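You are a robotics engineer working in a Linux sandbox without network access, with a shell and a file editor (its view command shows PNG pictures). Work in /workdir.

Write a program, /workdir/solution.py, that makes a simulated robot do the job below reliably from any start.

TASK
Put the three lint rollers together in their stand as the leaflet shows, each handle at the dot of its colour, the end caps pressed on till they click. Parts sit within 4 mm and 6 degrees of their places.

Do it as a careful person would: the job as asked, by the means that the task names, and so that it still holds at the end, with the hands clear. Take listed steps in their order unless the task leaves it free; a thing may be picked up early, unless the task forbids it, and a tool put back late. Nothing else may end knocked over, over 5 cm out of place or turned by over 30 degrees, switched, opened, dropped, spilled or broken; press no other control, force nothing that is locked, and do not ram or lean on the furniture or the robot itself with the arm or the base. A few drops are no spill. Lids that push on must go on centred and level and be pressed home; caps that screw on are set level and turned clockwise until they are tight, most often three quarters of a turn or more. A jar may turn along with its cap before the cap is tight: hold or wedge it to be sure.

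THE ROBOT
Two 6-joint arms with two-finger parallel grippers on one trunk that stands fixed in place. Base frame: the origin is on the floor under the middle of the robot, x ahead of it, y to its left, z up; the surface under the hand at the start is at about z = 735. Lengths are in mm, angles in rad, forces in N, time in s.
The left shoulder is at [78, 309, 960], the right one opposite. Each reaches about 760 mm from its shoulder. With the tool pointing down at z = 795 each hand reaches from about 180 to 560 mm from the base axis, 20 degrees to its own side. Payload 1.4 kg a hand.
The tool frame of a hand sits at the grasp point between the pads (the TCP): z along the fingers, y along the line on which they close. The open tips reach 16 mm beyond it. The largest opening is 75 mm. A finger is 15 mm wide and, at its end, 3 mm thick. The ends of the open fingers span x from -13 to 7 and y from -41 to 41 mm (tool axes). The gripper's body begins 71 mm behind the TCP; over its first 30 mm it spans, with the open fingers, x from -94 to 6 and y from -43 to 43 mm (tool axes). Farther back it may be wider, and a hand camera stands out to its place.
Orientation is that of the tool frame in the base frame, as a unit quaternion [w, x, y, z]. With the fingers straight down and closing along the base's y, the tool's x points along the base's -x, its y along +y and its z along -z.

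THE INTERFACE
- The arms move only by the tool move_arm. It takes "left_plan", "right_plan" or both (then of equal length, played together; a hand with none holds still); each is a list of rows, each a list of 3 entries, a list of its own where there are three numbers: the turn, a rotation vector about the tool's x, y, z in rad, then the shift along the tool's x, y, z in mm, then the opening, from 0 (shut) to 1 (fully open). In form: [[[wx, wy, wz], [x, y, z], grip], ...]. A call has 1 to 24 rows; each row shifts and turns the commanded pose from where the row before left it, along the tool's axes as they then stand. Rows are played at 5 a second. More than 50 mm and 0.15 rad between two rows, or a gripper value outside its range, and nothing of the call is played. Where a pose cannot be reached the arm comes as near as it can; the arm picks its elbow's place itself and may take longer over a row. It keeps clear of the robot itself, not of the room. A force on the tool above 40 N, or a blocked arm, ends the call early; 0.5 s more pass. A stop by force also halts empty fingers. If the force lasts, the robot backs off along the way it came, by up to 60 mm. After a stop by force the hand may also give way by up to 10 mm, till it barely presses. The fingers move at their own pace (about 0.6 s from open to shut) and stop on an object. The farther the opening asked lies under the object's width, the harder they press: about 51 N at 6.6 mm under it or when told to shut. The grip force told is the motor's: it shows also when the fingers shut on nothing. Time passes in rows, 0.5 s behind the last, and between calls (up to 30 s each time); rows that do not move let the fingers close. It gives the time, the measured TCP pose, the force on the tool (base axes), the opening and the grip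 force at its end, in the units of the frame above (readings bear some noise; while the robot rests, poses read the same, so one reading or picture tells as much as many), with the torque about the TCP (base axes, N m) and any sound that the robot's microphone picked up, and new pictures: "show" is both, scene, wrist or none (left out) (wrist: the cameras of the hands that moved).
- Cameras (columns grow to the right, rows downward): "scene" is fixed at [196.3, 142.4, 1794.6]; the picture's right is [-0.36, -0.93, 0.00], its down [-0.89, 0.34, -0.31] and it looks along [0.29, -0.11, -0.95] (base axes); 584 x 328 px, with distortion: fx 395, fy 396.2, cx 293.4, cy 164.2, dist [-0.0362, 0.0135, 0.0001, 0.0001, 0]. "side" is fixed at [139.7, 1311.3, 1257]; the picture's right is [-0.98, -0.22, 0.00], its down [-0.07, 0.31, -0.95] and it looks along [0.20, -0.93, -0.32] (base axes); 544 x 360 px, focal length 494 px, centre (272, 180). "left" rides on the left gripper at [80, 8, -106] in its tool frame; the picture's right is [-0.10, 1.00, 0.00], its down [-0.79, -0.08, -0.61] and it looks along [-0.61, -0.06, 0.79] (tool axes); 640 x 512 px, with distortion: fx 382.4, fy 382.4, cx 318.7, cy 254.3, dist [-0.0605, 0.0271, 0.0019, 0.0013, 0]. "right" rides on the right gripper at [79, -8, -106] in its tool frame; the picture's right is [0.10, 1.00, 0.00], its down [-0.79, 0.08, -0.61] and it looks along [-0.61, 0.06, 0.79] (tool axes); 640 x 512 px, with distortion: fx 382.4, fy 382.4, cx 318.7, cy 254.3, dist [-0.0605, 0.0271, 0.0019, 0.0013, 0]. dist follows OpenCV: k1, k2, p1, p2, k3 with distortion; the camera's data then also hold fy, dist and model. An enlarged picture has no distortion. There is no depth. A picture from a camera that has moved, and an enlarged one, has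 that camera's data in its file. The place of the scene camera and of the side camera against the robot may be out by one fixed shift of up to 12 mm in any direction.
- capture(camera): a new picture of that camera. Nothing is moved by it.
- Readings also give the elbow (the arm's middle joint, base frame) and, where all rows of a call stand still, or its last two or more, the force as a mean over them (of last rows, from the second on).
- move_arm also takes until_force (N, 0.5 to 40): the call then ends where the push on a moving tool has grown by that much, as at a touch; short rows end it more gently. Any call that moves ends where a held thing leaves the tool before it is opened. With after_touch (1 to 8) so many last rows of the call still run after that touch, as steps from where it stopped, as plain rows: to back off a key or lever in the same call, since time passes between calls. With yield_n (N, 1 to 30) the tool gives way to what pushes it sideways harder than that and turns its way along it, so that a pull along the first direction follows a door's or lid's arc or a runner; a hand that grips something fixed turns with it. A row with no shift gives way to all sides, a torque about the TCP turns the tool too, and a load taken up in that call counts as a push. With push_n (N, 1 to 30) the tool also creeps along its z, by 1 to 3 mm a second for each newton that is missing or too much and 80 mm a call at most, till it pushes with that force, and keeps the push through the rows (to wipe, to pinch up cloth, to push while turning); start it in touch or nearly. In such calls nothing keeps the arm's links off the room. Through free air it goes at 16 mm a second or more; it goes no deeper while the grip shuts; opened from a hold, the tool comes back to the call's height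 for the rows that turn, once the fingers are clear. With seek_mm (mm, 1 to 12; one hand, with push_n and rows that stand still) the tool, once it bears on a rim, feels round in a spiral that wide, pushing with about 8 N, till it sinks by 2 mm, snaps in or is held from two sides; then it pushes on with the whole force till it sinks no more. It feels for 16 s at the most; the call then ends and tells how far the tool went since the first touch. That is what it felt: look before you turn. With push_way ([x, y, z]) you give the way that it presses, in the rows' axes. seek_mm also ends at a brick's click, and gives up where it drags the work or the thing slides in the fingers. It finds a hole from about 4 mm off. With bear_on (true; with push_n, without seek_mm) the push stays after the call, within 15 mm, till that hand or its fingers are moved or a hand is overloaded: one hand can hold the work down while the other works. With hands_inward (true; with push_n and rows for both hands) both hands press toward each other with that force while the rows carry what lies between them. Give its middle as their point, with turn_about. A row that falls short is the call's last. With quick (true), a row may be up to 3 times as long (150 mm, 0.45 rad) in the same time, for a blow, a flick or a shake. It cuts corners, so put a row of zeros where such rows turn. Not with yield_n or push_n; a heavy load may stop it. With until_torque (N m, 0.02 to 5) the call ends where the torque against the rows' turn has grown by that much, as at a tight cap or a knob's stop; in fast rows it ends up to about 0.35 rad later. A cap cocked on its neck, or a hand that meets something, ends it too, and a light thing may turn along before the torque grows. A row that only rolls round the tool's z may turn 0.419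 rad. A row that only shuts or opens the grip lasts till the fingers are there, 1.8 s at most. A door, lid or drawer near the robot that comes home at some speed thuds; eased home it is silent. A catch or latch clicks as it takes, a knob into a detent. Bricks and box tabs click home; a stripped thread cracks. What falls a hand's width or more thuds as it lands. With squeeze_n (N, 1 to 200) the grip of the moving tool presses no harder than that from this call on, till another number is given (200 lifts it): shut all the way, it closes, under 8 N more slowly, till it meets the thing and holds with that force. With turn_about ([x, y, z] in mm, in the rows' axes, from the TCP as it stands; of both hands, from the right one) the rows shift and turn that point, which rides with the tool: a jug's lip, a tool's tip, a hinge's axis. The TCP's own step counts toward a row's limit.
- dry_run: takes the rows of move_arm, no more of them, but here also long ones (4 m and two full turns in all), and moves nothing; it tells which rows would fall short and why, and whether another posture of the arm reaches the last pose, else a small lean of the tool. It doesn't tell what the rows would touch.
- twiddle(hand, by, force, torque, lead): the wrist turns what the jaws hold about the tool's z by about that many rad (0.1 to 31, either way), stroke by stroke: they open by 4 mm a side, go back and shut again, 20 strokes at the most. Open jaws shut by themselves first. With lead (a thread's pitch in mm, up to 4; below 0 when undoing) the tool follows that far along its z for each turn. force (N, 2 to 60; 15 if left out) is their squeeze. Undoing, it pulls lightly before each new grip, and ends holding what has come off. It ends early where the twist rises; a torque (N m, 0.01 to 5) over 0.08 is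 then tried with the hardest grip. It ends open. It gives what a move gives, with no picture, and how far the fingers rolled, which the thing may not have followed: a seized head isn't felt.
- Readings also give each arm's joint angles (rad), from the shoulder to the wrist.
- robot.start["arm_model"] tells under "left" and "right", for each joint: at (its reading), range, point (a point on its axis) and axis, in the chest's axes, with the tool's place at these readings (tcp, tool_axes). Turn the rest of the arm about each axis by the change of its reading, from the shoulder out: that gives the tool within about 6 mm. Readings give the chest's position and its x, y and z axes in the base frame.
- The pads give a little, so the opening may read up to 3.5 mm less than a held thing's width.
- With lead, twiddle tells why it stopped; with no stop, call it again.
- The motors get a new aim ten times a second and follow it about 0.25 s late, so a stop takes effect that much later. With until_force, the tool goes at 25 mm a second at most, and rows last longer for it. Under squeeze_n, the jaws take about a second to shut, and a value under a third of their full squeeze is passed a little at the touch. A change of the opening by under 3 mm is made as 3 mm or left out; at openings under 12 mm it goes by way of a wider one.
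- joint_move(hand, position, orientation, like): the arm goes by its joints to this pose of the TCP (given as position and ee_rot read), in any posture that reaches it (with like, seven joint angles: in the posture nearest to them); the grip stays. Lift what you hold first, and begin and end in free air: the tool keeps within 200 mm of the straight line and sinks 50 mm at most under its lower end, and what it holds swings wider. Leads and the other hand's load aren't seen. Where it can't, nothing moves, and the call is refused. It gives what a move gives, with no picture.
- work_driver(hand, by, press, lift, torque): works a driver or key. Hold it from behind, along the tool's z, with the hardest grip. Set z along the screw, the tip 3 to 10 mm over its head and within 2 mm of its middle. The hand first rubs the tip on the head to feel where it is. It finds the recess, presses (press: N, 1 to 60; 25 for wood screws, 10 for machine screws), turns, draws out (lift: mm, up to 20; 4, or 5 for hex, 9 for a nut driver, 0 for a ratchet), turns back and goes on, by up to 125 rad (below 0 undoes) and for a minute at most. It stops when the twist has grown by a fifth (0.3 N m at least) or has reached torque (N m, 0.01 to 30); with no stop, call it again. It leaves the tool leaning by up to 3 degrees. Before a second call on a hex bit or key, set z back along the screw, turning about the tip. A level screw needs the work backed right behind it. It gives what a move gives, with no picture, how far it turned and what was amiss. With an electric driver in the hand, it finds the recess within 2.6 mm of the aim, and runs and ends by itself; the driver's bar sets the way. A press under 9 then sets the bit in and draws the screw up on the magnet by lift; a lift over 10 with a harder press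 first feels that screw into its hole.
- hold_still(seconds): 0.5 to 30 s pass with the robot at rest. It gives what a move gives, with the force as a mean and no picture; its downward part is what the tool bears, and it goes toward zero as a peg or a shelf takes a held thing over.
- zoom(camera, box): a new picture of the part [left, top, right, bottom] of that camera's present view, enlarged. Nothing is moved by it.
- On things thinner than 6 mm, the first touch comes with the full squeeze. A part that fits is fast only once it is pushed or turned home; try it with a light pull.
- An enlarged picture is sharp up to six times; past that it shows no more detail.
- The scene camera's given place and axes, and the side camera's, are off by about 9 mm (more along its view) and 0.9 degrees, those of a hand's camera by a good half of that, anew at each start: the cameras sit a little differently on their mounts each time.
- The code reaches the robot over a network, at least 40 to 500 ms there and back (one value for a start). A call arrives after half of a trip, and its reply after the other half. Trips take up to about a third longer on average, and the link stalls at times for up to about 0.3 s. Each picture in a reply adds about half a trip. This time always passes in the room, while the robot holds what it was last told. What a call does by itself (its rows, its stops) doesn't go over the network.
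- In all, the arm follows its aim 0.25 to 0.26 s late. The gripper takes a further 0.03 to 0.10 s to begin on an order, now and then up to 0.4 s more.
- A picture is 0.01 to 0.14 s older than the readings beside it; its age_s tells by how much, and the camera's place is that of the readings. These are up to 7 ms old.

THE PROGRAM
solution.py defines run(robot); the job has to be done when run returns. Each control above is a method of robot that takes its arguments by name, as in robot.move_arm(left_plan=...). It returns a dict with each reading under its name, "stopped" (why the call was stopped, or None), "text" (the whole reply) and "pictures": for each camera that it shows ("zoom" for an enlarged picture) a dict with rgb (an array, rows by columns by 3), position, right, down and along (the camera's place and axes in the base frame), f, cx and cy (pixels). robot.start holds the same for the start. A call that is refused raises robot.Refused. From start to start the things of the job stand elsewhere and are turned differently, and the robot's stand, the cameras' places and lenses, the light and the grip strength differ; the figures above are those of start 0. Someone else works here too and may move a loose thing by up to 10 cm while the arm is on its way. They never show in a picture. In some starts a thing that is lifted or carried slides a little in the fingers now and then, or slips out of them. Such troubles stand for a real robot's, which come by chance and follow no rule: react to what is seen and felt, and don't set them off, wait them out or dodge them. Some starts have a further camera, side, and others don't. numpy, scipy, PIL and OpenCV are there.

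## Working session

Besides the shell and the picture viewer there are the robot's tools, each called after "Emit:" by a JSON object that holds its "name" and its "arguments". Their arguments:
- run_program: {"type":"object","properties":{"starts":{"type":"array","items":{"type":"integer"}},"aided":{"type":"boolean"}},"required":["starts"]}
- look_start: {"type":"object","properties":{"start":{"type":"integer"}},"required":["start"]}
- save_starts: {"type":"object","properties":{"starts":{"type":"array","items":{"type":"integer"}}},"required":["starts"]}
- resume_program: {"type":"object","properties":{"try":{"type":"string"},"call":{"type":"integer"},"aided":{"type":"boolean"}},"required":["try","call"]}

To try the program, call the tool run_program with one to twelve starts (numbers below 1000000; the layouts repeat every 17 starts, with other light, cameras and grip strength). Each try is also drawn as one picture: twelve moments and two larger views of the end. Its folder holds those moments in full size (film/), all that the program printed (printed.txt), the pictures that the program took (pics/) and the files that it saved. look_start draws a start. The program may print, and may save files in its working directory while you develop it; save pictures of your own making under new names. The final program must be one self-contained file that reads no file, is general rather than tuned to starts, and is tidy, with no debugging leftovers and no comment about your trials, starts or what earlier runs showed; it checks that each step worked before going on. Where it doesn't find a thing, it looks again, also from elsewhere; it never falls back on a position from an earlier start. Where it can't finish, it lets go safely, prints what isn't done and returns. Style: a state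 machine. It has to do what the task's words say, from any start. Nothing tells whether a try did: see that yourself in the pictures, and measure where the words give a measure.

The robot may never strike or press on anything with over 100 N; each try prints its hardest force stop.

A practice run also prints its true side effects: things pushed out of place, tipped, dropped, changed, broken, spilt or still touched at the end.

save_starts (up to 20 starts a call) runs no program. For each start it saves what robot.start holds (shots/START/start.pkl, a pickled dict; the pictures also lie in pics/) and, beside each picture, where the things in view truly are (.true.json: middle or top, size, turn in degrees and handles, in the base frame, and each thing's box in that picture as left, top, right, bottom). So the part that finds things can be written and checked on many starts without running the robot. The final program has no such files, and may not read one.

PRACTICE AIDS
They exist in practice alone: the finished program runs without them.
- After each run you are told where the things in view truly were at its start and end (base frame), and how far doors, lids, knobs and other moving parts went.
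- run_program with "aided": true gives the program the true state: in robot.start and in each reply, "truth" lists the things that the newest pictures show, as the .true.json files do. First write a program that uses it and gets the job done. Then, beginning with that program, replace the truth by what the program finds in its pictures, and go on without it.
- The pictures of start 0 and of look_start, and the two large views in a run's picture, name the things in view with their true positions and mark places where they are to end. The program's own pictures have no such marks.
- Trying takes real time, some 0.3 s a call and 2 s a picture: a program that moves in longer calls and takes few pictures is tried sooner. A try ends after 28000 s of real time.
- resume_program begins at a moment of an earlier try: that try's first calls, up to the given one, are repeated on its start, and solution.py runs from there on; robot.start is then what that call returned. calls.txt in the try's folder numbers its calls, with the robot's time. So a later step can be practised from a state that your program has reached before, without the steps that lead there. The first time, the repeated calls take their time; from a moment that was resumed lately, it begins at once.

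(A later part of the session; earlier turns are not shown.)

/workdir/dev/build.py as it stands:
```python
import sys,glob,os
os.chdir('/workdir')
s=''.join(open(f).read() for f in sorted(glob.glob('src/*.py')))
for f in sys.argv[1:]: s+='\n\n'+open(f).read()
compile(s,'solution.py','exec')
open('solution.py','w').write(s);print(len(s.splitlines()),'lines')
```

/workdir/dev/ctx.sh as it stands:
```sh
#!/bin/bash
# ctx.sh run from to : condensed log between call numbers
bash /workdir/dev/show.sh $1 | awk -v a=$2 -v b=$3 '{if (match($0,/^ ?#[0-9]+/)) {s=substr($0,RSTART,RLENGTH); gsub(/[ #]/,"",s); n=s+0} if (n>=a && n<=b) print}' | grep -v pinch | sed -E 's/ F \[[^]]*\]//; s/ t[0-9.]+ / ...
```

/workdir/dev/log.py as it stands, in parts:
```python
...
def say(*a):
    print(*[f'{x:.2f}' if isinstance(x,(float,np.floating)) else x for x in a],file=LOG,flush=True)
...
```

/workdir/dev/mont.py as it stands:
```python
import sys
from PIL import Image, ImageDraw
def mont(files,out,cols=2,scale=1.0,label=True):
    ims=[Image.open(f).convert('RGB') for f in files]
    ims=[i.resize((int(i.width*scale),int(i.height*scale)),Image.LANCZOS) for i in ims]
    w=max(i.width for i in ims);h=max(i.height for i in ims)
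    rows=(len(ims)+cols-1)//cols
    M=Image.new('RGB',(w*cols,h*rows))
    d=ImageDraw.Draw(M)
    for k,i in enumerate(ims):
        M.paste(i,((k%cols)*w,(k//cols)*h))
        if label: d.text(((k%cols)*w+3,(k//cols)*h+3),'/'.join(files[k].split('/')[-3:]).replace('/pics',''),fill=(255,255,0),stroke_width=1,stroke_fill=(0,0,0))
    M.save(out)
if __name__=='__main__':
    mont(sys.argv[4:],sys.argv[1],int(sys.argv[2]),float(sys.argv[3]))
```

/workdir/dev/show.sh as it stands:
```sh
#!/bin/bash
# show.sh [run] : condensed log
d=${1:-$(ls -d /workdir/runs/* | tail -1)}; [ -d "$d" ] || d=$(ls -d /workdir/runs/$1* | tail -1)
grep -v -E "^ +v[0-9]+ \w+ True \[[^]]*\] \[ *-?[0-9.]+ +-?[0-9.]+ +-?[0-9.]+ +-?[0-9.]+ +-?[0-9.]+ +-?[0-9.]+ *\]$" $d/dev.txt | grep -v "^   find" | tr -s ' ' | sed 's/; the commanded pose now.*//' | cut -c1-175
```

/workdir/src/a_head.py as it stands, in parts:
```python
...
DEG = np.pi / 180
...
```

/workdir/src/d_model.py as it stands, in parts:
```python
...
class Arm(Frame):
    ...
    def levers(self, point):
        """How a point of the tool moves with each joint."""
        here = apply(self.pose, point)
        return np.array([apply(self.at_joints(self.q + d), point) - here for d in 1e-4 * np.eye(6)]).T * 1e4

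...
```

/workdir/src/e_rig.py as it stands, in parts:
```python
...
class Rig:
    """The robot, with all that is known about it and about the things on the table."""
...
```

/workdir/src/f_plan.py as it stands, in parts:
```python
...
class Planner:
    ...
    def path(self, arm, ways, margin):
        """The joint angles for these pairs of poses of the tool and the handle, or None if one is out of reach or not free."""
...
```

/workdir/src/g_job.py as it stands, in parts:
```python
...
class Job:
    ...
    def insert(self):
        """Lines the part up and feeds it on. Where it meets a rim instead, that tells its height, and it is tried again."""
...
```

```bash
cd /workdir && bash dev/ctx.sh 037_start0 170 330 170 | grep -v -E "^ v|watch|out of reach|RECOVER|SURVEY" | head -50; for s in 0 16 19 22 24 28; do grep -E "STAND_HANDLE|RELEASE handle" runs/037_start$s/dev.txt | sed -E 's/ t[0-9.]+ / /; s/ F \[[^]]*\]//' | tr -s ' ' | awk '{printf "%s ", $0; if (NR%2==0) print ""}' | sed -E 's/STAND_HANDLE handle//; s/RELEASE handle//; s/in hand//g' | cut -c1-200; done
```

```text
#181 CHOOSE handle1 l [ 181. 585. 1009.] p18 o 27.80 g 0.10 
 plan handle2 [524. 420. 744.] 48.60 left pitch 22 yaw 1 cpu 0.30
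#181 FETCH handle2 l [ 181. 585. 1009.] p18 o 27.80 g 0.10 
 settle True 1 [-0.2 -1. 1.8] -> [ 0.8 -0.5 -0.2]
#197 RAISE_HANDLE handle2 l [601. 421. 754.] p22 o 7.80 g 1.60 | in hand [21.8 0. 2.4] a112 tilt 90.3
#199 STAND_HANDLE handle2 l [497. 417. 859.] p0 o 7.80 g 0.70 | in hand [19.8 0.1 22.8] a48 tilt 47.6
#203 RELEASE handle2 l [374. 418. 910.] p46 o 6.40 g 51.20 | in hand [20.5 0. 22.8] a47 tilt 0.6
#208 CHOOSE handle2 l [334. 415. 947.] p47 o 24.40 g 0.00 
 plan handle2 [381. 418. 820.] 45.69 left pitch 38 yaw -30 cpu 0.52
#208 FETCH handle2 l [334. 415. 947.] p47 o 24.40 g 0.00 
 settle True 0 [-0.5 -1. -2.9] -> [-0.5 -1. -2.9]
#216 LIFT handle2 l [376. 419. 872.] p38 o 6.90 g 50.80 | in hand [-4.5 0. -0.4] a38 tilt 0.2
#218 BRING handle2 l [375. 418. 907.] p38 o 6.90 g 51.00 | in hand [-3.6 -0. -1.4] a37 tilt 1.2
#224 INSERT handle2 l [555. 75. 945.] p36 o 6.90 g 51.20 | in hand [-3.5 -0. -1.5] a37 tilt 0.3 off [-2.4 3.2] h73.0
 settle False 10 [ 0.9 -1.5 12.7] -> [ 7.4 -4.9 21.9]
 settle True 1 [ 2.7 -0.6 12.5] -> [ 4. -1.5 13.3]
#246 SEAT handle2 l [561. 71. 910.] p35 o 6.90 g 50.90 | in hand [-3.4 -0. -1.5] a36 tilt 1.1 off [1.5 0.5] h38.2
#249 CHECK handle2 l [527. 85. 933.] p38 o 23.90 g 0.00 
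 sits -0.70
#252 CHOOSE handle2 l [470. 160. 997.] p21 o 23.90 g 0.00 
 plan handle0 [519. 480. 744.] 34.76 left pitch 22 yaw 5 cpu 0.14
#252 FETCH handle0 l [470. 160. 997.] p21 o 23.90 g 0.00 
 settle True 5 [-1.3 -0.3 2.6] -> [ 0.3 -1.2 -0.4]
#282 RAISE_HANDLE handle0 l [595. 484. 753.] p21 o 7.60 g 2.20 | in hand [22.2 -0.1 1.2] a112 tilt 90.3
#284 STAND_HANDLE handle0 l [452. 474. 838.] p4 o 7.60 g 2.10 | in hand [18.8 0.1 25.2] a58 tilt 61.9
#288 RELEASE handle0 l [311. 464. 913.] p50 o 6.70 g 50.90 | in hand [15.7 -0.3 29.5] a50 tilt 0.6
 #291 move_arm None | heard: thud, thud
 #292 move_arm None | heard: thud
!!!! TROUBLE the handle is not where it was put
#312 CHOOSE handle0 l [ 185. 583. 1004.] p18 o 23.70 g 0.00 
#312 SEARCH handle0 l [ 185. 583. 1004.] p18 o 23.70 g 0.00 
#318 CHOOSE handle0 l [231. 449. 965.] p19 o 23.70 g 0.10 
 plan handle0 [655. 310. 744.] -inf None cpu 0.37
!!!! TROUBLE there is no way to take a handle
#60 1 l [467. 337. 823.] p10 o 7.60 g 1.80 |  [17.3 0.1 25.1] a56 tilt 65.9 #64 1 l [314. 307. 908.] p56 o 6.90 g 50.50 |  [19.2 0.4 22.3] a57 tilt 1.3 
#199 2 l [497. 417. 859.] p0 o 7.80 g 0.70 |  [19.8 0.1 22.8] a48 tilt 47.6 #203 2 l [374. 418. 910.] p46 o 6.40 g 51.20 |  [20.5 0. 22.8] a47 tilt 0.6 
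#284 0 l [452. 474. 838.] p4 o 7.60 g 2.10 |  [18.8 0.1 25.2] a58 tilt 61.9 #288 0 l [311. 464. 913.] p50 o 6.70 g 50.90 |  [15.7 -0.3 29.5] a50 tilt 0.6 
#45 0 l [255. -68. 900.] p79 o 6.70 g 56.20 |  [-1.4 -0.1 10.9] a80 tilt 1.0 #102 2 l [425. 401. 826.] p10 o 7.70 g 2.70 |  [20. 0.1 23.1] a52 tilt 61.8 
#106 2 l [273. 391. 909.] p51 o 6.70 g 56.30 |  [20. 0.1 23.1] a52 tilt 1.1 #160 1 l [412. 456. 827.] p10 o 8.00 g 1.20 |  [20.6 0. 22.8] a51 tilt 60.9 
#164 1 l [265. 462. 912.] p50 o 6.70 g 55.50 |  [20.8 0.1 22.6] a50 tilt 1.0 
#71 0 l [484. 286. 823.] p10 o 7.70 g 1.90 |  [20.4 0. 23.9] a55 tilt 65.3 #76 0 l [327. 297. 915.] p56 o 6.70 g 60.50 |  [20.3 0. 24.1] a56 tilt 0.2 
#239 1 l [463. 420. 826.] p10 o 7.70 g 1.50 |  [21.1 0. 23. ] a53 tilt 62.7 #243 1 l [313. 436. 915.] p52 o 6.70 g 60.10 |  [21.3 0.1 22.6] a53 tilt 0.4 
#361 2 l [473. 356. 840.] p10 o 7.70 g 2.60 |  [24.8 -0. 30.1] a49 tilt 58.9 #365 2 l [314. 360. 924.] p51 o 7.00 g 59.80 |  [22.9 -0.1 33.8] a52 tilt 0.4 
#59 2 l [374. 379. 838.] p10 o 7.80 g 1.30 |  [20.2 0.1 22.7] a47 tilt 56.4 #63 2 l [236. 387. 912.] p47 o 6.60 g 56.40 |  [19.9 0.1 23.3] a47 tilt 0.7 
#189 1 l [382. 519. 826.] p10 o 7.40 g 0.20 |  [20.1 2.5 34.5] a35 tilt 44.6 #237 STAND_HANDLE handle1 l [382. 519. 828.] p10 o 7.70 g 2.70 |  [19.9 -0.1 25.7] a53 tilt 63.4 
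#242 1 l [227. 532. 913.] p53 o 6.40 g 56.00 |  [20.1 -0.1 25.5] a53 tilt 0.6 #312 0 l [399. 454. 828.] p10 o 7.70 g 2.00 |  [21.8 0. 23.9] a52 tilt 61.6 
#316 0 l [245. 450. 917.] p52 o 6.40 g 56.40 |  [21.3 -0. 24.6] a52 tilt 0.5 
#75 1 l [534. 358. 857.] p5 o 7.80 g 3.00 |  [21.9 0.2 22.1] a53 tilt 48.7 #79 1 l [404. 352. 915.] p54 o 6.70 g 56.00 |  [21.2 0.1 23. ] a54 tilt 0.4 
#180 0 l [444. 414. 826.] p10 o 7.80 g 1.90 |  [20.7 -0.1 23.8] a54 tilt 64.5 #184 0 l [288. 419. 910.] p53 o 6.50 g 55.90 |  [21.1 -0.1 23.3] a54 tilt 1.1 
#405 2 l [450. 486. 836.] p5 o 7.80 g 2.70 |  [19.3 -0. 24.7] a55 tilt 60.0 #409 2 l [306. 505. 914.] p55 o 6.70 g 56.00 |  [19.4 -0.1 24.7] a55 tilt 0.3 
#138 1 l [397. 399. 829.] p11 o 7.70 g 1.60 |  [22.3 -0.1 26. ] a54 tilt 65.3 #143 1 l [235. 414. 916.] p53 o 6.50 g 57.60 |  [22.2 -0.1 26.1] a54 tilt 0.7 
#229 0 l [421. 468. 826.] p10 o 7.90 g 1.80 |  [15.8 -0.1 27.2] a60 tilt 69.4 #234 0 l [263. 474. 923.] p56 o 6.60 g 57.60 |  [25.3 -0.1 34.4] a56 tilt 0.2 
#413 2 l [274. -43. 796.] p10 o 7.00 g 56.80 |  [-0.3 -0.1 11.6] a127 tilt 117.2 #434 RELEASE handle2 l [ 335. -118. 787.] p22 o 6.60 g 57.10 |  [-1.6 -0.4 10.2] a112 tilt 89.6 
#461 2 l [291. -52. 828.] p10 o 7.80 g 2.00 |  [18.4 -0.1 25.6] a54 tilt 63.9 #465 2 l [208. 77. 909.] p51 o 6.60 g 57.30 |  [18.7 -0. 25.3] a52 tilt 0.8 
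```

```bash
cd /workdir && awk '/^#282 /,/not where it was put/' runs/037_start0/dev.txt | tr -s ' ' | cut -c1-220; ls runs/037_start0/v028* runs/037_start0/v029*; python3 dev/mont.py tmp/m.png 2 0.9 runs/037_start0/v0284.jpg runs/037_start0/v0287.jpg runs/037_start0/v0289.jpg runs/037_start0/v0293.jpg
```

```text
#282 t328.8 RAISE_HANDLE handle0 l [595. 484. 753.] p21 o 7.60 g 2.20 F [-1.3 -0.5 -0.8] | in hand [22.2 -0.1 1.2] a112 tilt 90.3
#284 t334.3 STAND_HANDLE handle0 l [452. 474. 838.] p4 o 7.60 g 2.10 F [-2.5 -1.1 0.8] | in hand [18.8 0.1 25.2] a58 tilt 61.9
 v287 handle0 True [60 1.00 u1.00 s40] [69 0.95 u0.74 s4] [ -2.5 -15.6 0.4 -3.2 0.3 -9.4]
#288 t344.7 RELEASE handle0 l [311. 464. 913.] p50 o 6.70 g 50.90 F [-1.5 -1.2 -2.1] | in hand [15.7 -0.3 29.5] a50 tilt 0.6
 v289 handle0 None [62 0.85 u0.18 s1] [60 0.87 u0.02 s1] [-0.2 0.4 0.4 -1.2 0.1 -0.2]
#290 t346.3 watch l [314. 466. 906.] p51 o 6.90 g 51.10 F [-0.9 1. 3.9] | in hand [15.7 -0.3 29.5] a50 tilt 0.3
 #291 move_arm None | heard: thud, thud
 #292 move_arm None | heard: thud
 v293 handle0 False [21 0.22 u0.01 s18] [32 0.40 u0.03 s25] [27.8 1.7 1.6 -0.2 0.1 0. ]
!!!! TROUBLE the handle is not where it was put
runs/037_start0/v0284.jpg
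runs/037_start0/v0284.pkl
runs/037_start0/v0287.jpg
runs/037_start0/v0287.pkl
runs/037_start0/v0289.jpg
runs/037_start0/v0289.pkl
runs/037_start0/v0293.jpg
runs/037_start0/v0293.pkl
```

View /workdir/tmp/m.png

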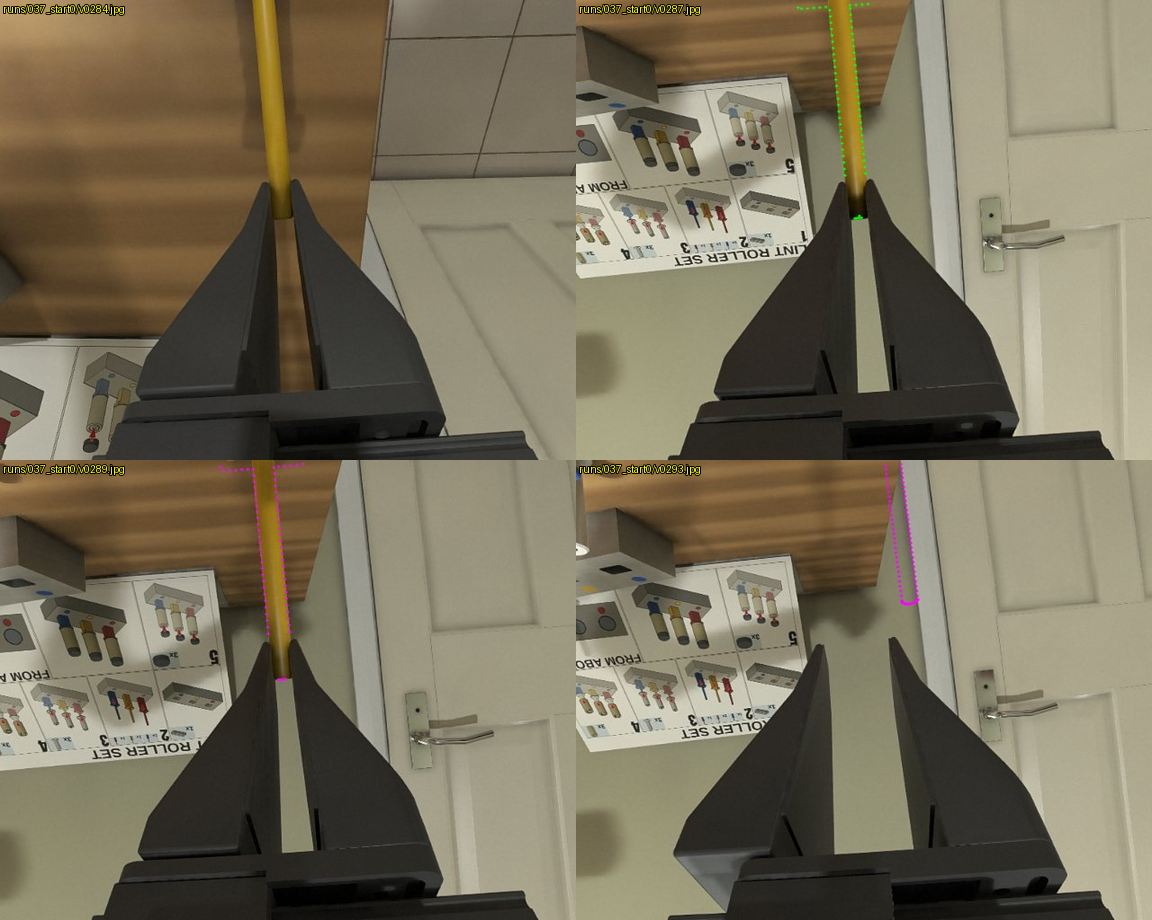

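```bash
cd /workdir && for a in "19 184" "22 140" "28 72" "28 301" "28 347"; do set -- $a; sed -n "$(($2+1)),$(($2+5))p" runs/037_start$1/calls.txt | tr '\n' ';'; echo; done; python3 dev/mont.py tmp/m.png 4 0.55 runs/037_start19/v0186.jpg runs/037_start22/v0142.jpg runs/037_start22/v0189.jpg runs/037_start28/v0074.jpg runs/037_start28/v0303.jpg runs/037_start28/v0349.jpg runs/037_start19/v0361.jpg runs/037_start28/v0229.jpg 2>&1 | tail -1
```

```text
185 293.2 s move_arm;186 293.5 s capture;187 299.9 s move_arm;188 301.6 s move_arm;189 304.0 s move_arm;
141 217.6 s move_arm;142 217.8 s capture;143 223.1 s move_arm;144 224.7 s move_arm;145 227.1 s move_arm;
73 128.2 s capture;74 131.2 s move_arm;75 132.8 s move_arm;76 135.1 s move_arm;77 136.7 s move_arm;
302 515.4 s move_arm;303 515.8 s capture;304 522.1 s move_arm;305 523.7 s move_arm;306 526.0 s move_arm;
348 604.9 s capture;349 608.1 s move_arm;350 609.8 s move_arm;351 612.1 s move_arm;352 613.6 s move_arm;
FileNotFoundError: [Errno 2] No such file or directory: 'runs/037_start28/v0074.jpg'
```

```bash
cd /workdir && python3 dev/mont.py tmp/m.png 4 0.55 runs/037_start19/v0186.jpg runs/037_start22/v0142.jpg runs/037_start22/v0189.jpg runs/037_start28/v0303.jpg runs/037_start19/v0361.jpg runs/037_start28/v0229.jpg runs/037_start22/v0059.jpg runs/037_start0/v0199.jpg 2>&1 | tail -1
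```

```text
(no output)
```

View /workdir/tmp/m.png

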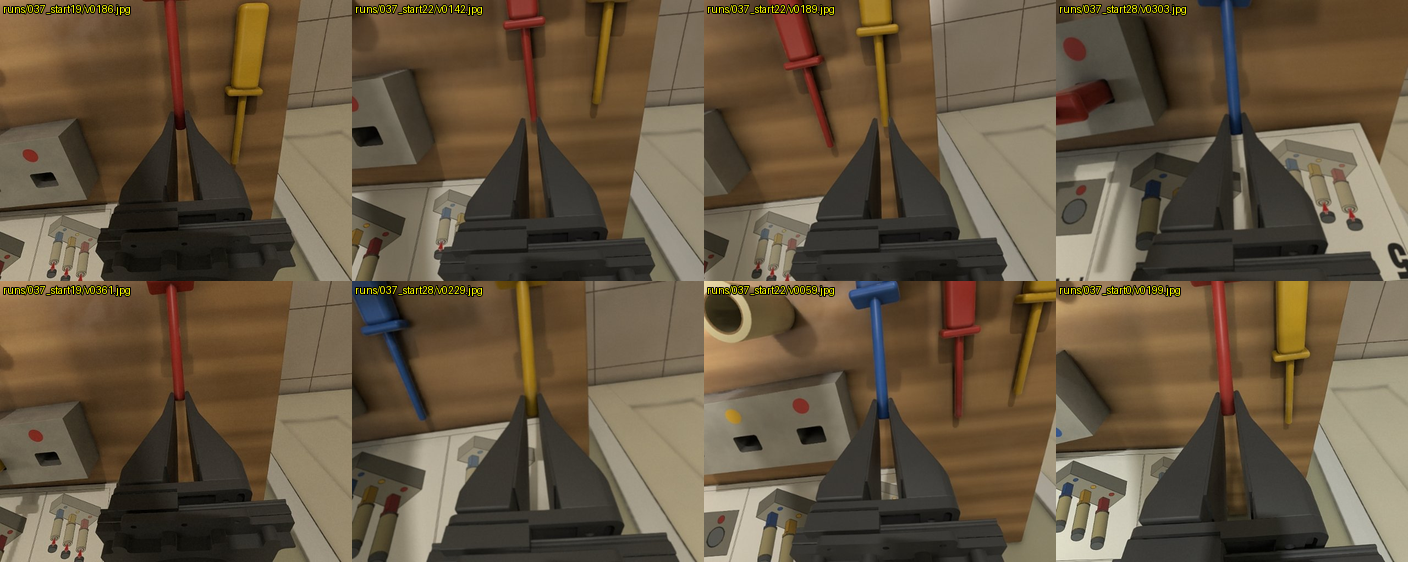

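```bash
cd /workdir && awk '/^#386 /,/does not go on/' runs/037_start19/dev.txt | tr -s ' ' | sed -E 's/ t[0-9.]+ / /; s/ o [0-9.]+ g [0-9.]+//' | grep -E "settle|watch|handle2|stand0" | cut -c1-150 | head -48; grep -h "settle False" runs/037*/dev.txt | tr -s ' '
```

```text
#386 INSERT handle2 l [540. 192. 946.] p20 F [-2.1 -0.3 -1. ] | in hand [-3.6 0. -0.5] a21 tilt 1.0 off [-7.3 0.1] h73.0
 v388 stand0 True [76 0.96 u0.77 s2] [ 0.2 0.5 0.7 -0. 0. -0.1]
 v388 handle2 True [129 0.97 u0.94 s0] [-0. 0. 0. -0. 0. -0.]
 v390 stand0 True [70 0.96 u0.75 s6] [ 1. -0.9 -0.5 -0.2 -0. -0.1]
 v390 handle2 True [128 0.96 u0.94 s0] [ 0. 0. -0. 0. 0. 0.]
 settle False 10 [ 0.9 2.6 12.7] -> [ 9.7 -1.4 20. ]
 v404 stand0 True [75 0.97 u0.86 s1] [-0.5 -0.2 -0.1 -0.1 0. 0.1]
 v404 handle2 True [130 0.98 u0.94 s0] [-0. -0. -0. -0. -0. 0.]
 v406 stand0 True [79 0.96 u0.78 s1] [-0.5 -0.2 -0.3 -0.1 0. -0. ]
 v406 handle2 True [130 0.98 u0.95 s0] [-0. 0. -0. -0. -0. 0.1]
 settle True 9 [-1.3 -0.8 10.8] -> [ 4.1 -0.6 12.1]
#415 watch l [548. 192. 927.] p21 F [-1.1 0.9 -1.2] | in hand [-3.6 0. -0.5] a21 tilt 0.4 off [ 4.1 -0.6] h54.1
#416 watch l [549. 192. 918.] p20 F [-0.2 0.1 4.8] | in hand [-3.6 0. -0.5] a21 tilt 0.8 off [ 2.1 -0.2] h44.3
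 v418 stand0 True [73 0.97 u0.84 s3] [ 0.5 -0.8 -0.3 -0.2 -0. -0.1]
 v418 handle2 True [129 0.97 u0.94 s0] [ 0. 0. 0. -0. 0. 0.]
 v420 stand0 True [73 0.95 u0.69 s2] [ 0.6 0.5 0.6 -0. -0.1 0. ]
 v420 handle2 True [129 0.97 u0.95 s0] [-0. 0. 0. 0. 0. 0.]
 settle True 8 [ 1.8 3.3 15. ] -> [ 1. -0.5 2.3]
#428 watch l [546. 193. 918.] p21 F [ 1. -1.2 1. ] | in hand [-3.6 0. -0.5] a21 tilt 0.6 off [-0.8 -0.4] h44.4
#429 watch l [546. 193. 916.] p20 F [-3.1 1.1 2. ] | in hand [-3.6 0. -0.5] a21 tilt 0.8 off [-1.4 -0.4] h42.6
#430 watch l [546. 195. 917.] p20 F [-5.1 1. -2. ] | in hand [-3.6 0. -0.5] a21 tilt 0.7 off [-0.9 1.1] h43.4
 v432 stand0 True [78 0.97 u0.86 s6] [-1. -1. -1.1 -0.2 0.1 0.1]
 v432 handle2 True [126 0.95 u0.86 s0] [-0. 0. 0. 0. -0. 0.]
 v434 stand0 True [77 0.97 u0.84 s4] [ 0.8 0.4 0.9 0. -0.1 -0.1]
 v434 handle2 True [130 0.98 u0.97 s0] [-0. 0. 0. 0. 0. 0.]
 settle False 10 [0.8 1.3 8.3] -> [ -2.2 0.6 -12.5]
 v448 stand0 True [81 0.98 u0.87 s1] [-0.2 0.4 0.2 -0. -0. 0.1]
 v448 handle2 True [129 0.97 u0.95 s0] [-0. -0.1 0. -0. 0. 0.1]
 v450 stand0 True [74 0.96 u0.77 s1] [-0.4 -0.1 -0.3 -0.1 0.1 -0.1]
 v450 handle2 True [128 0.96 u0.95 s0] [-0. -0. 0. -0. 0. 0.1]
 settle True 9 [ 1.1 -0.4 12.3] -> [ 4.4 -0.6 12.7]
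#459 watch l [549. 194. 928.] p21 F [ 0.9 0.1 -0.2] | in hand [-3.6 0. -0.5] a21 tilt 0.5 off [4.4 0.9] h54.7
#460 watch l [547. 194. 917.] p20 F [-3.2 -0.2 1.4] | in hand [-3.6 0. -0.5] a21 tilt 0.9 off [0.4 2. ] h43.9
#461 watch l [547. 194. 917.] p20 F [-5.2 1.4 -1.4] | in hand [-3.6 0. -0.5] a21 tilt 0.9 off [-0.2 1.7] h43.6
 v463 stand0 True [72 0.97 u0.84 s2] [ 0.6 0.1 0.1 -0. -0. 0. ]
 v463 handle2 True [126 0.95 u0.84 s0] [-0. -0. 0. -0. 0. 0.]
 v465 stand0 True [71 0.99 u0.93 s0] [-0.2 0.1 0.1 -0. 0. 0. ]
 v465 handle2 True [124 0.93 u0.70 s0] [-0. -0. 0. -0. 0. 0.1]
 settle False 10 [ 2.6 -0.7 17.1] -> [ 4.2 -0.8 12.3]
 v479 stand0 True [79 0.98 u0.87 s1] [ 0.1 0.4 0.5 0. -0.1 -0. ]
 v479 handle2 True [129 0.97 u0.93 s0] [-0. -0. 0. 0. 0. 0.1]
 v481 stand0 True [78 0.97 u0.84 s2] [-0. -0.7 -0.5 -0.1 0. -0.1]
 v481 handle2 True [128 0.96 u0.94 s0] [-0. -0. 0. 0. 0. 0.1]
 settle True 7 [-0.2 1.5 9.9] -> [ 3.7 -0.9 9.4]
#488 watch l [546. 193. 925.] p21 F [-0.4 -0.6 0. ] | in hand [-3.6 0. -0.5] a21 tilt 0.4 off [ 0.2 -0.9] h51.4
#489 watch l [544. 193. 918.] p20 F [-2.4 1.6 2.8] | in hand [-3.6 0. -0.5] a21 tilt 1.3 off [-3.7 0.3] h44.7
 v491 stand0 True [77 1.00 u1.00 s1] [-0.2 0.1 -0. -0.1 -0. 0.1]
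 v491 handle2 True [128 0.96 u0.94 s0] [-0. -0. -0. -0. 0. 0.1]
 settle False 10 [ 0.9 -1.5 12.7] -> [ 7.4 -4.9 21.9]
 settle False 10 [-1.8 0. 7.7] -> [ 0. -0.4 6.2]
 settle False 10 [-0.9 -0.2 9.4] -> [0.1 0. 9.1]
 settle False 10 [ 0. -0.2 3.9] -> [ 1.9 -3.2 -1.4]
 settle False 10 [ 2.9 -0.5 11.1] -> [ 3.2 -1.5 13.3]
 settle False 10 [ 0.9 2.6 12.7] -> [ 9.7 -1.4 20. ]
 settle False 10 [0.8 1.3 8.3] -> [ -2.2 0.6 -12.5]
 settle False 10 [ 2.6 -0.7 17.1] -> [ 4.2 -0.8 12.3]
 settle False 10 [-5.7 -0.3 6.1] -> [ 5.6 -0.5 15.5]
 settle False 10 [ 1.4 1.9 11.4] -> [-0.1 -0.8 11.3]
 settle False 10 [-3.4 -0.1 0.7] -> [1.6 0.2 0.5]
 settle False 10 [-1.4 -1.3 0.3] -> [2.8 0.1 1.4]
 settle False 10 [0.2 0.4 1.9] -> [ 2.4 -1.3 2.5]
 settle False 10 [-1.8 3.8 7.5] -> [ 4. -0.4 7.1]
 settle False 10 [-5.4 -1.5 3.6] -> [-0.9 -2.3 2.2]
```

```bash
cd /workdir && cat >> dev/log.py <<'E'
_nudge=Rig.nudge
def nudge(self,arm,move,*a,**k):
    q=arm.q.copy();r=_nudge(self,arm,move,*a,**k)
    if os.path.exists('/workdir/tmp/nudges'): say('     nudge',np.round(move/DEG,2),'got',np.round((arm.q-q)/DEG,2),'up',np.round(arm.leads[0]/DEG,2),'dn',np.round(arm.leads[1]/DEG,2))
    return r
Rig.nudge=nudge
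E
touch tmp/nudges; cat > dev/x13.py <<'E'
def experiment(job):
    say('q',np.degrees(job.arm.q),'levers',job.arm.levers(job.part.T[:3,3])*DEG)
    try: job.insert()
    except Trouble as t: say(t)
E
echo /workdir/runs/037_start19/job0386_insert.pkl > tmp/resume; python3 dev/build.py dev/log.py dev/x13.py
```

```text
1879 lines
```

Emit:
{"name": "resume_program", "arguments": {"try": "037_start19", "call": 386}}

```text
start 19: the program ran to its end; ended at 639 s after 9 calls; force stops 0; side effects: roller handle0 is still touched; picture: runs/039_start19/film.png
truly, at the start (base frame, mm): roller stand middle [557.0, 119.0, 758.0], turned -89.0 degrees; red roller handle middle [497.0, 352.0, 744.0], turned -92.0 degrees; roller spool middle [595.0, -44.0, 774.0], turned 9.0 degrees; sticky refill middle [537.0, -119.0, 772.0], turned 89.0 degrees; yellow roller handle middle [507.0, 415.0, 744.0], turned -95.0 degrees; roller spool middle [427.0, 141.0, 774.0], turned 32.0 degrees; sticky refill middle [368.0, -54.0, 772.0], turned -88.0 degrees; blue roller handle middle [528.0, 278.0, 744.0], turned -94.0 degrees; roller spool middle [387.0, 59.0, 774.0], turned -170.0 degrees; sticky refill middle [479.0, -183.0, 772.0], turned -22.0 degrees; roller end cap middle [477.0, -17.0, 741.0], turned -172.0 degrees; roller end cap middle [456.0, -93.0, 741.0], turned -105.0 degrees; roller end cap middle [379.0, -228.0, 741.0], turned -66.0 degrees; pot lid middle [425.0, -300.0, 740.0], turned -90.0 degrees; bottle cap middle [425.0, -370.0, 747.0], turned -90.0 degrees; pot lid middle [500.0, -300.0, 740.0], turned -90.0 degrees
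truly, at the end (base frame, mm): roller stand middle [557.0, 119.0, 758.0], turned -89.0 degrees; red roller handle middle [566.0, 191.0, 857.0], turned -89.0 degrees; roller spool middle [595.0, -44.0, 774.0], turned 9.0 degrees; sticky refill middle [537.0, -119.0, 772.0], turned 89.0 degrees; yellow roller handle middle [564.0, 120.0, 828.0], turned -89.0 degrees; roller spool middle [427.0, 141.0, 774.0], turned 32.0 degrees; sticky refill middle [368.0, -54.0, 772.0], turned -88.0 degrees; blue roller handle middle [566.0, 48.0, 828.0], turned -89.0 degrees; roller spool middle [387.0, 59.0, 774.0], turned -170.0 degrees; sticky refill middle [479.0, -183.0, 772.0], turned -22.0 degrees; roller end cap middle [477.0, -17.0, 741.0], turned -172.0 degrees; roller end cap middle [456.0, -93.0, 741.0], turned -105.0 degrees; roller end cap middle [379.0, -228.0, 741.0], turned -66.0 degrees; lint roller leaflet middle [741.0, 32.0, 868.0], turned -90.0 degrees; night cream pot middle [405.0, -513.0, 750.0], turned -90.0 degrees; toothbrush handle middle [410.0, -660.0, 770.0], turned -90.0 degrees
```

```bash
cd /workdir; grep -v " v[0-9]" runs/039_start19/dev.txt | tr -s ' ' | sed -E 's/ t[0-9.]+ / /; s/ o [0-9.]+ g [0-9.]+//; s/\[ /[/g' | cut -c1-190 | head -52
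```

```text
q [13.39 44.89 49.25 63.02 94.2 7.62] levers [[-1.93 -2.58 -5.74 -6.39 1.18 -0.03]
 [-8.39 0.58 1.37 1.55 4.99 -1.57]
 [0.05 -8.27 -5.03 -0.67 0.07 -0.01]]
#386 INSERT handle2 l [540. 192. 946.] p20 F [-2.1 -0.3 -1. ] | in hand [-3.6 0. -0.5] a21 tilt 1.0 off [-7.3 0.1] h73.0
 nudge [0. 0. 0. -0.95 -0.44 0. ] got [-0.02 -0.02 -0.3 -0.8 -0.28 -0. ] up [0.27 0.96 0.21 0.18 0.51 0.35] dn [-0.39 -0.9 -0.55 -0.11 -0.41 -0.35]
 nudge [0. 0. 0. 0.07 -0.17 0. ] got [-0.07 0.02 -0.22 -0. -0.02 0. ] up [0.27 0.96 0.21 0.13 0.51 0.35] dn [-0.39 -0.9 -0.55 -0.11 -0.47 -0.35]
 nudge [0. 0. 0. 0.23 -0.18 0. ] got [-0.07 0.12 -0.39 0.13 -0.49 -0.01] up [0.27 0.96 0.21 0.15 0.51 0.35] dn [-0.39 -0.9 -0.55 -0.11 -0.52 -0.35]
 nudge [0. 0. 0. 0.37 0.28 0. ] got [-0.14 -0.05 -0.1 0.44 0.33 0. ] up [0.27 0.96 0.21 0.18 0.51 0.35] dn [-0.39 -0.9 -0.55 -0.11 -0.41 -0.35]
 settle True 4 [-1.4 2.7 11.3] -> [5.3 -1.3 15.7]
#394 watch l [550. 193. 931.] p21 F [-1.8 0. -0.5] | in hand [-3.6 0. -0.5] a21 tilt 0.6 off [5.3 -1.3] h57.7
 nudge [0. 2.73 0. 0. 0. 0. ] got [0.01 2.17 0.59 -0.58 0.05 0. ] up [0.27 0.96 0.21 0.16 0.51 0.35] dn [-0.39 -0.9 -0.55 -0.11 -0.43 -0.35]
#395 watch l [549. 193. 910.] p19 F [-3.8 1.6 0.3] | in hand [-3.6 0. -0.5] a21 tilt 1.9 off [-1. 0.3] h37.0
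END real 17.21
```

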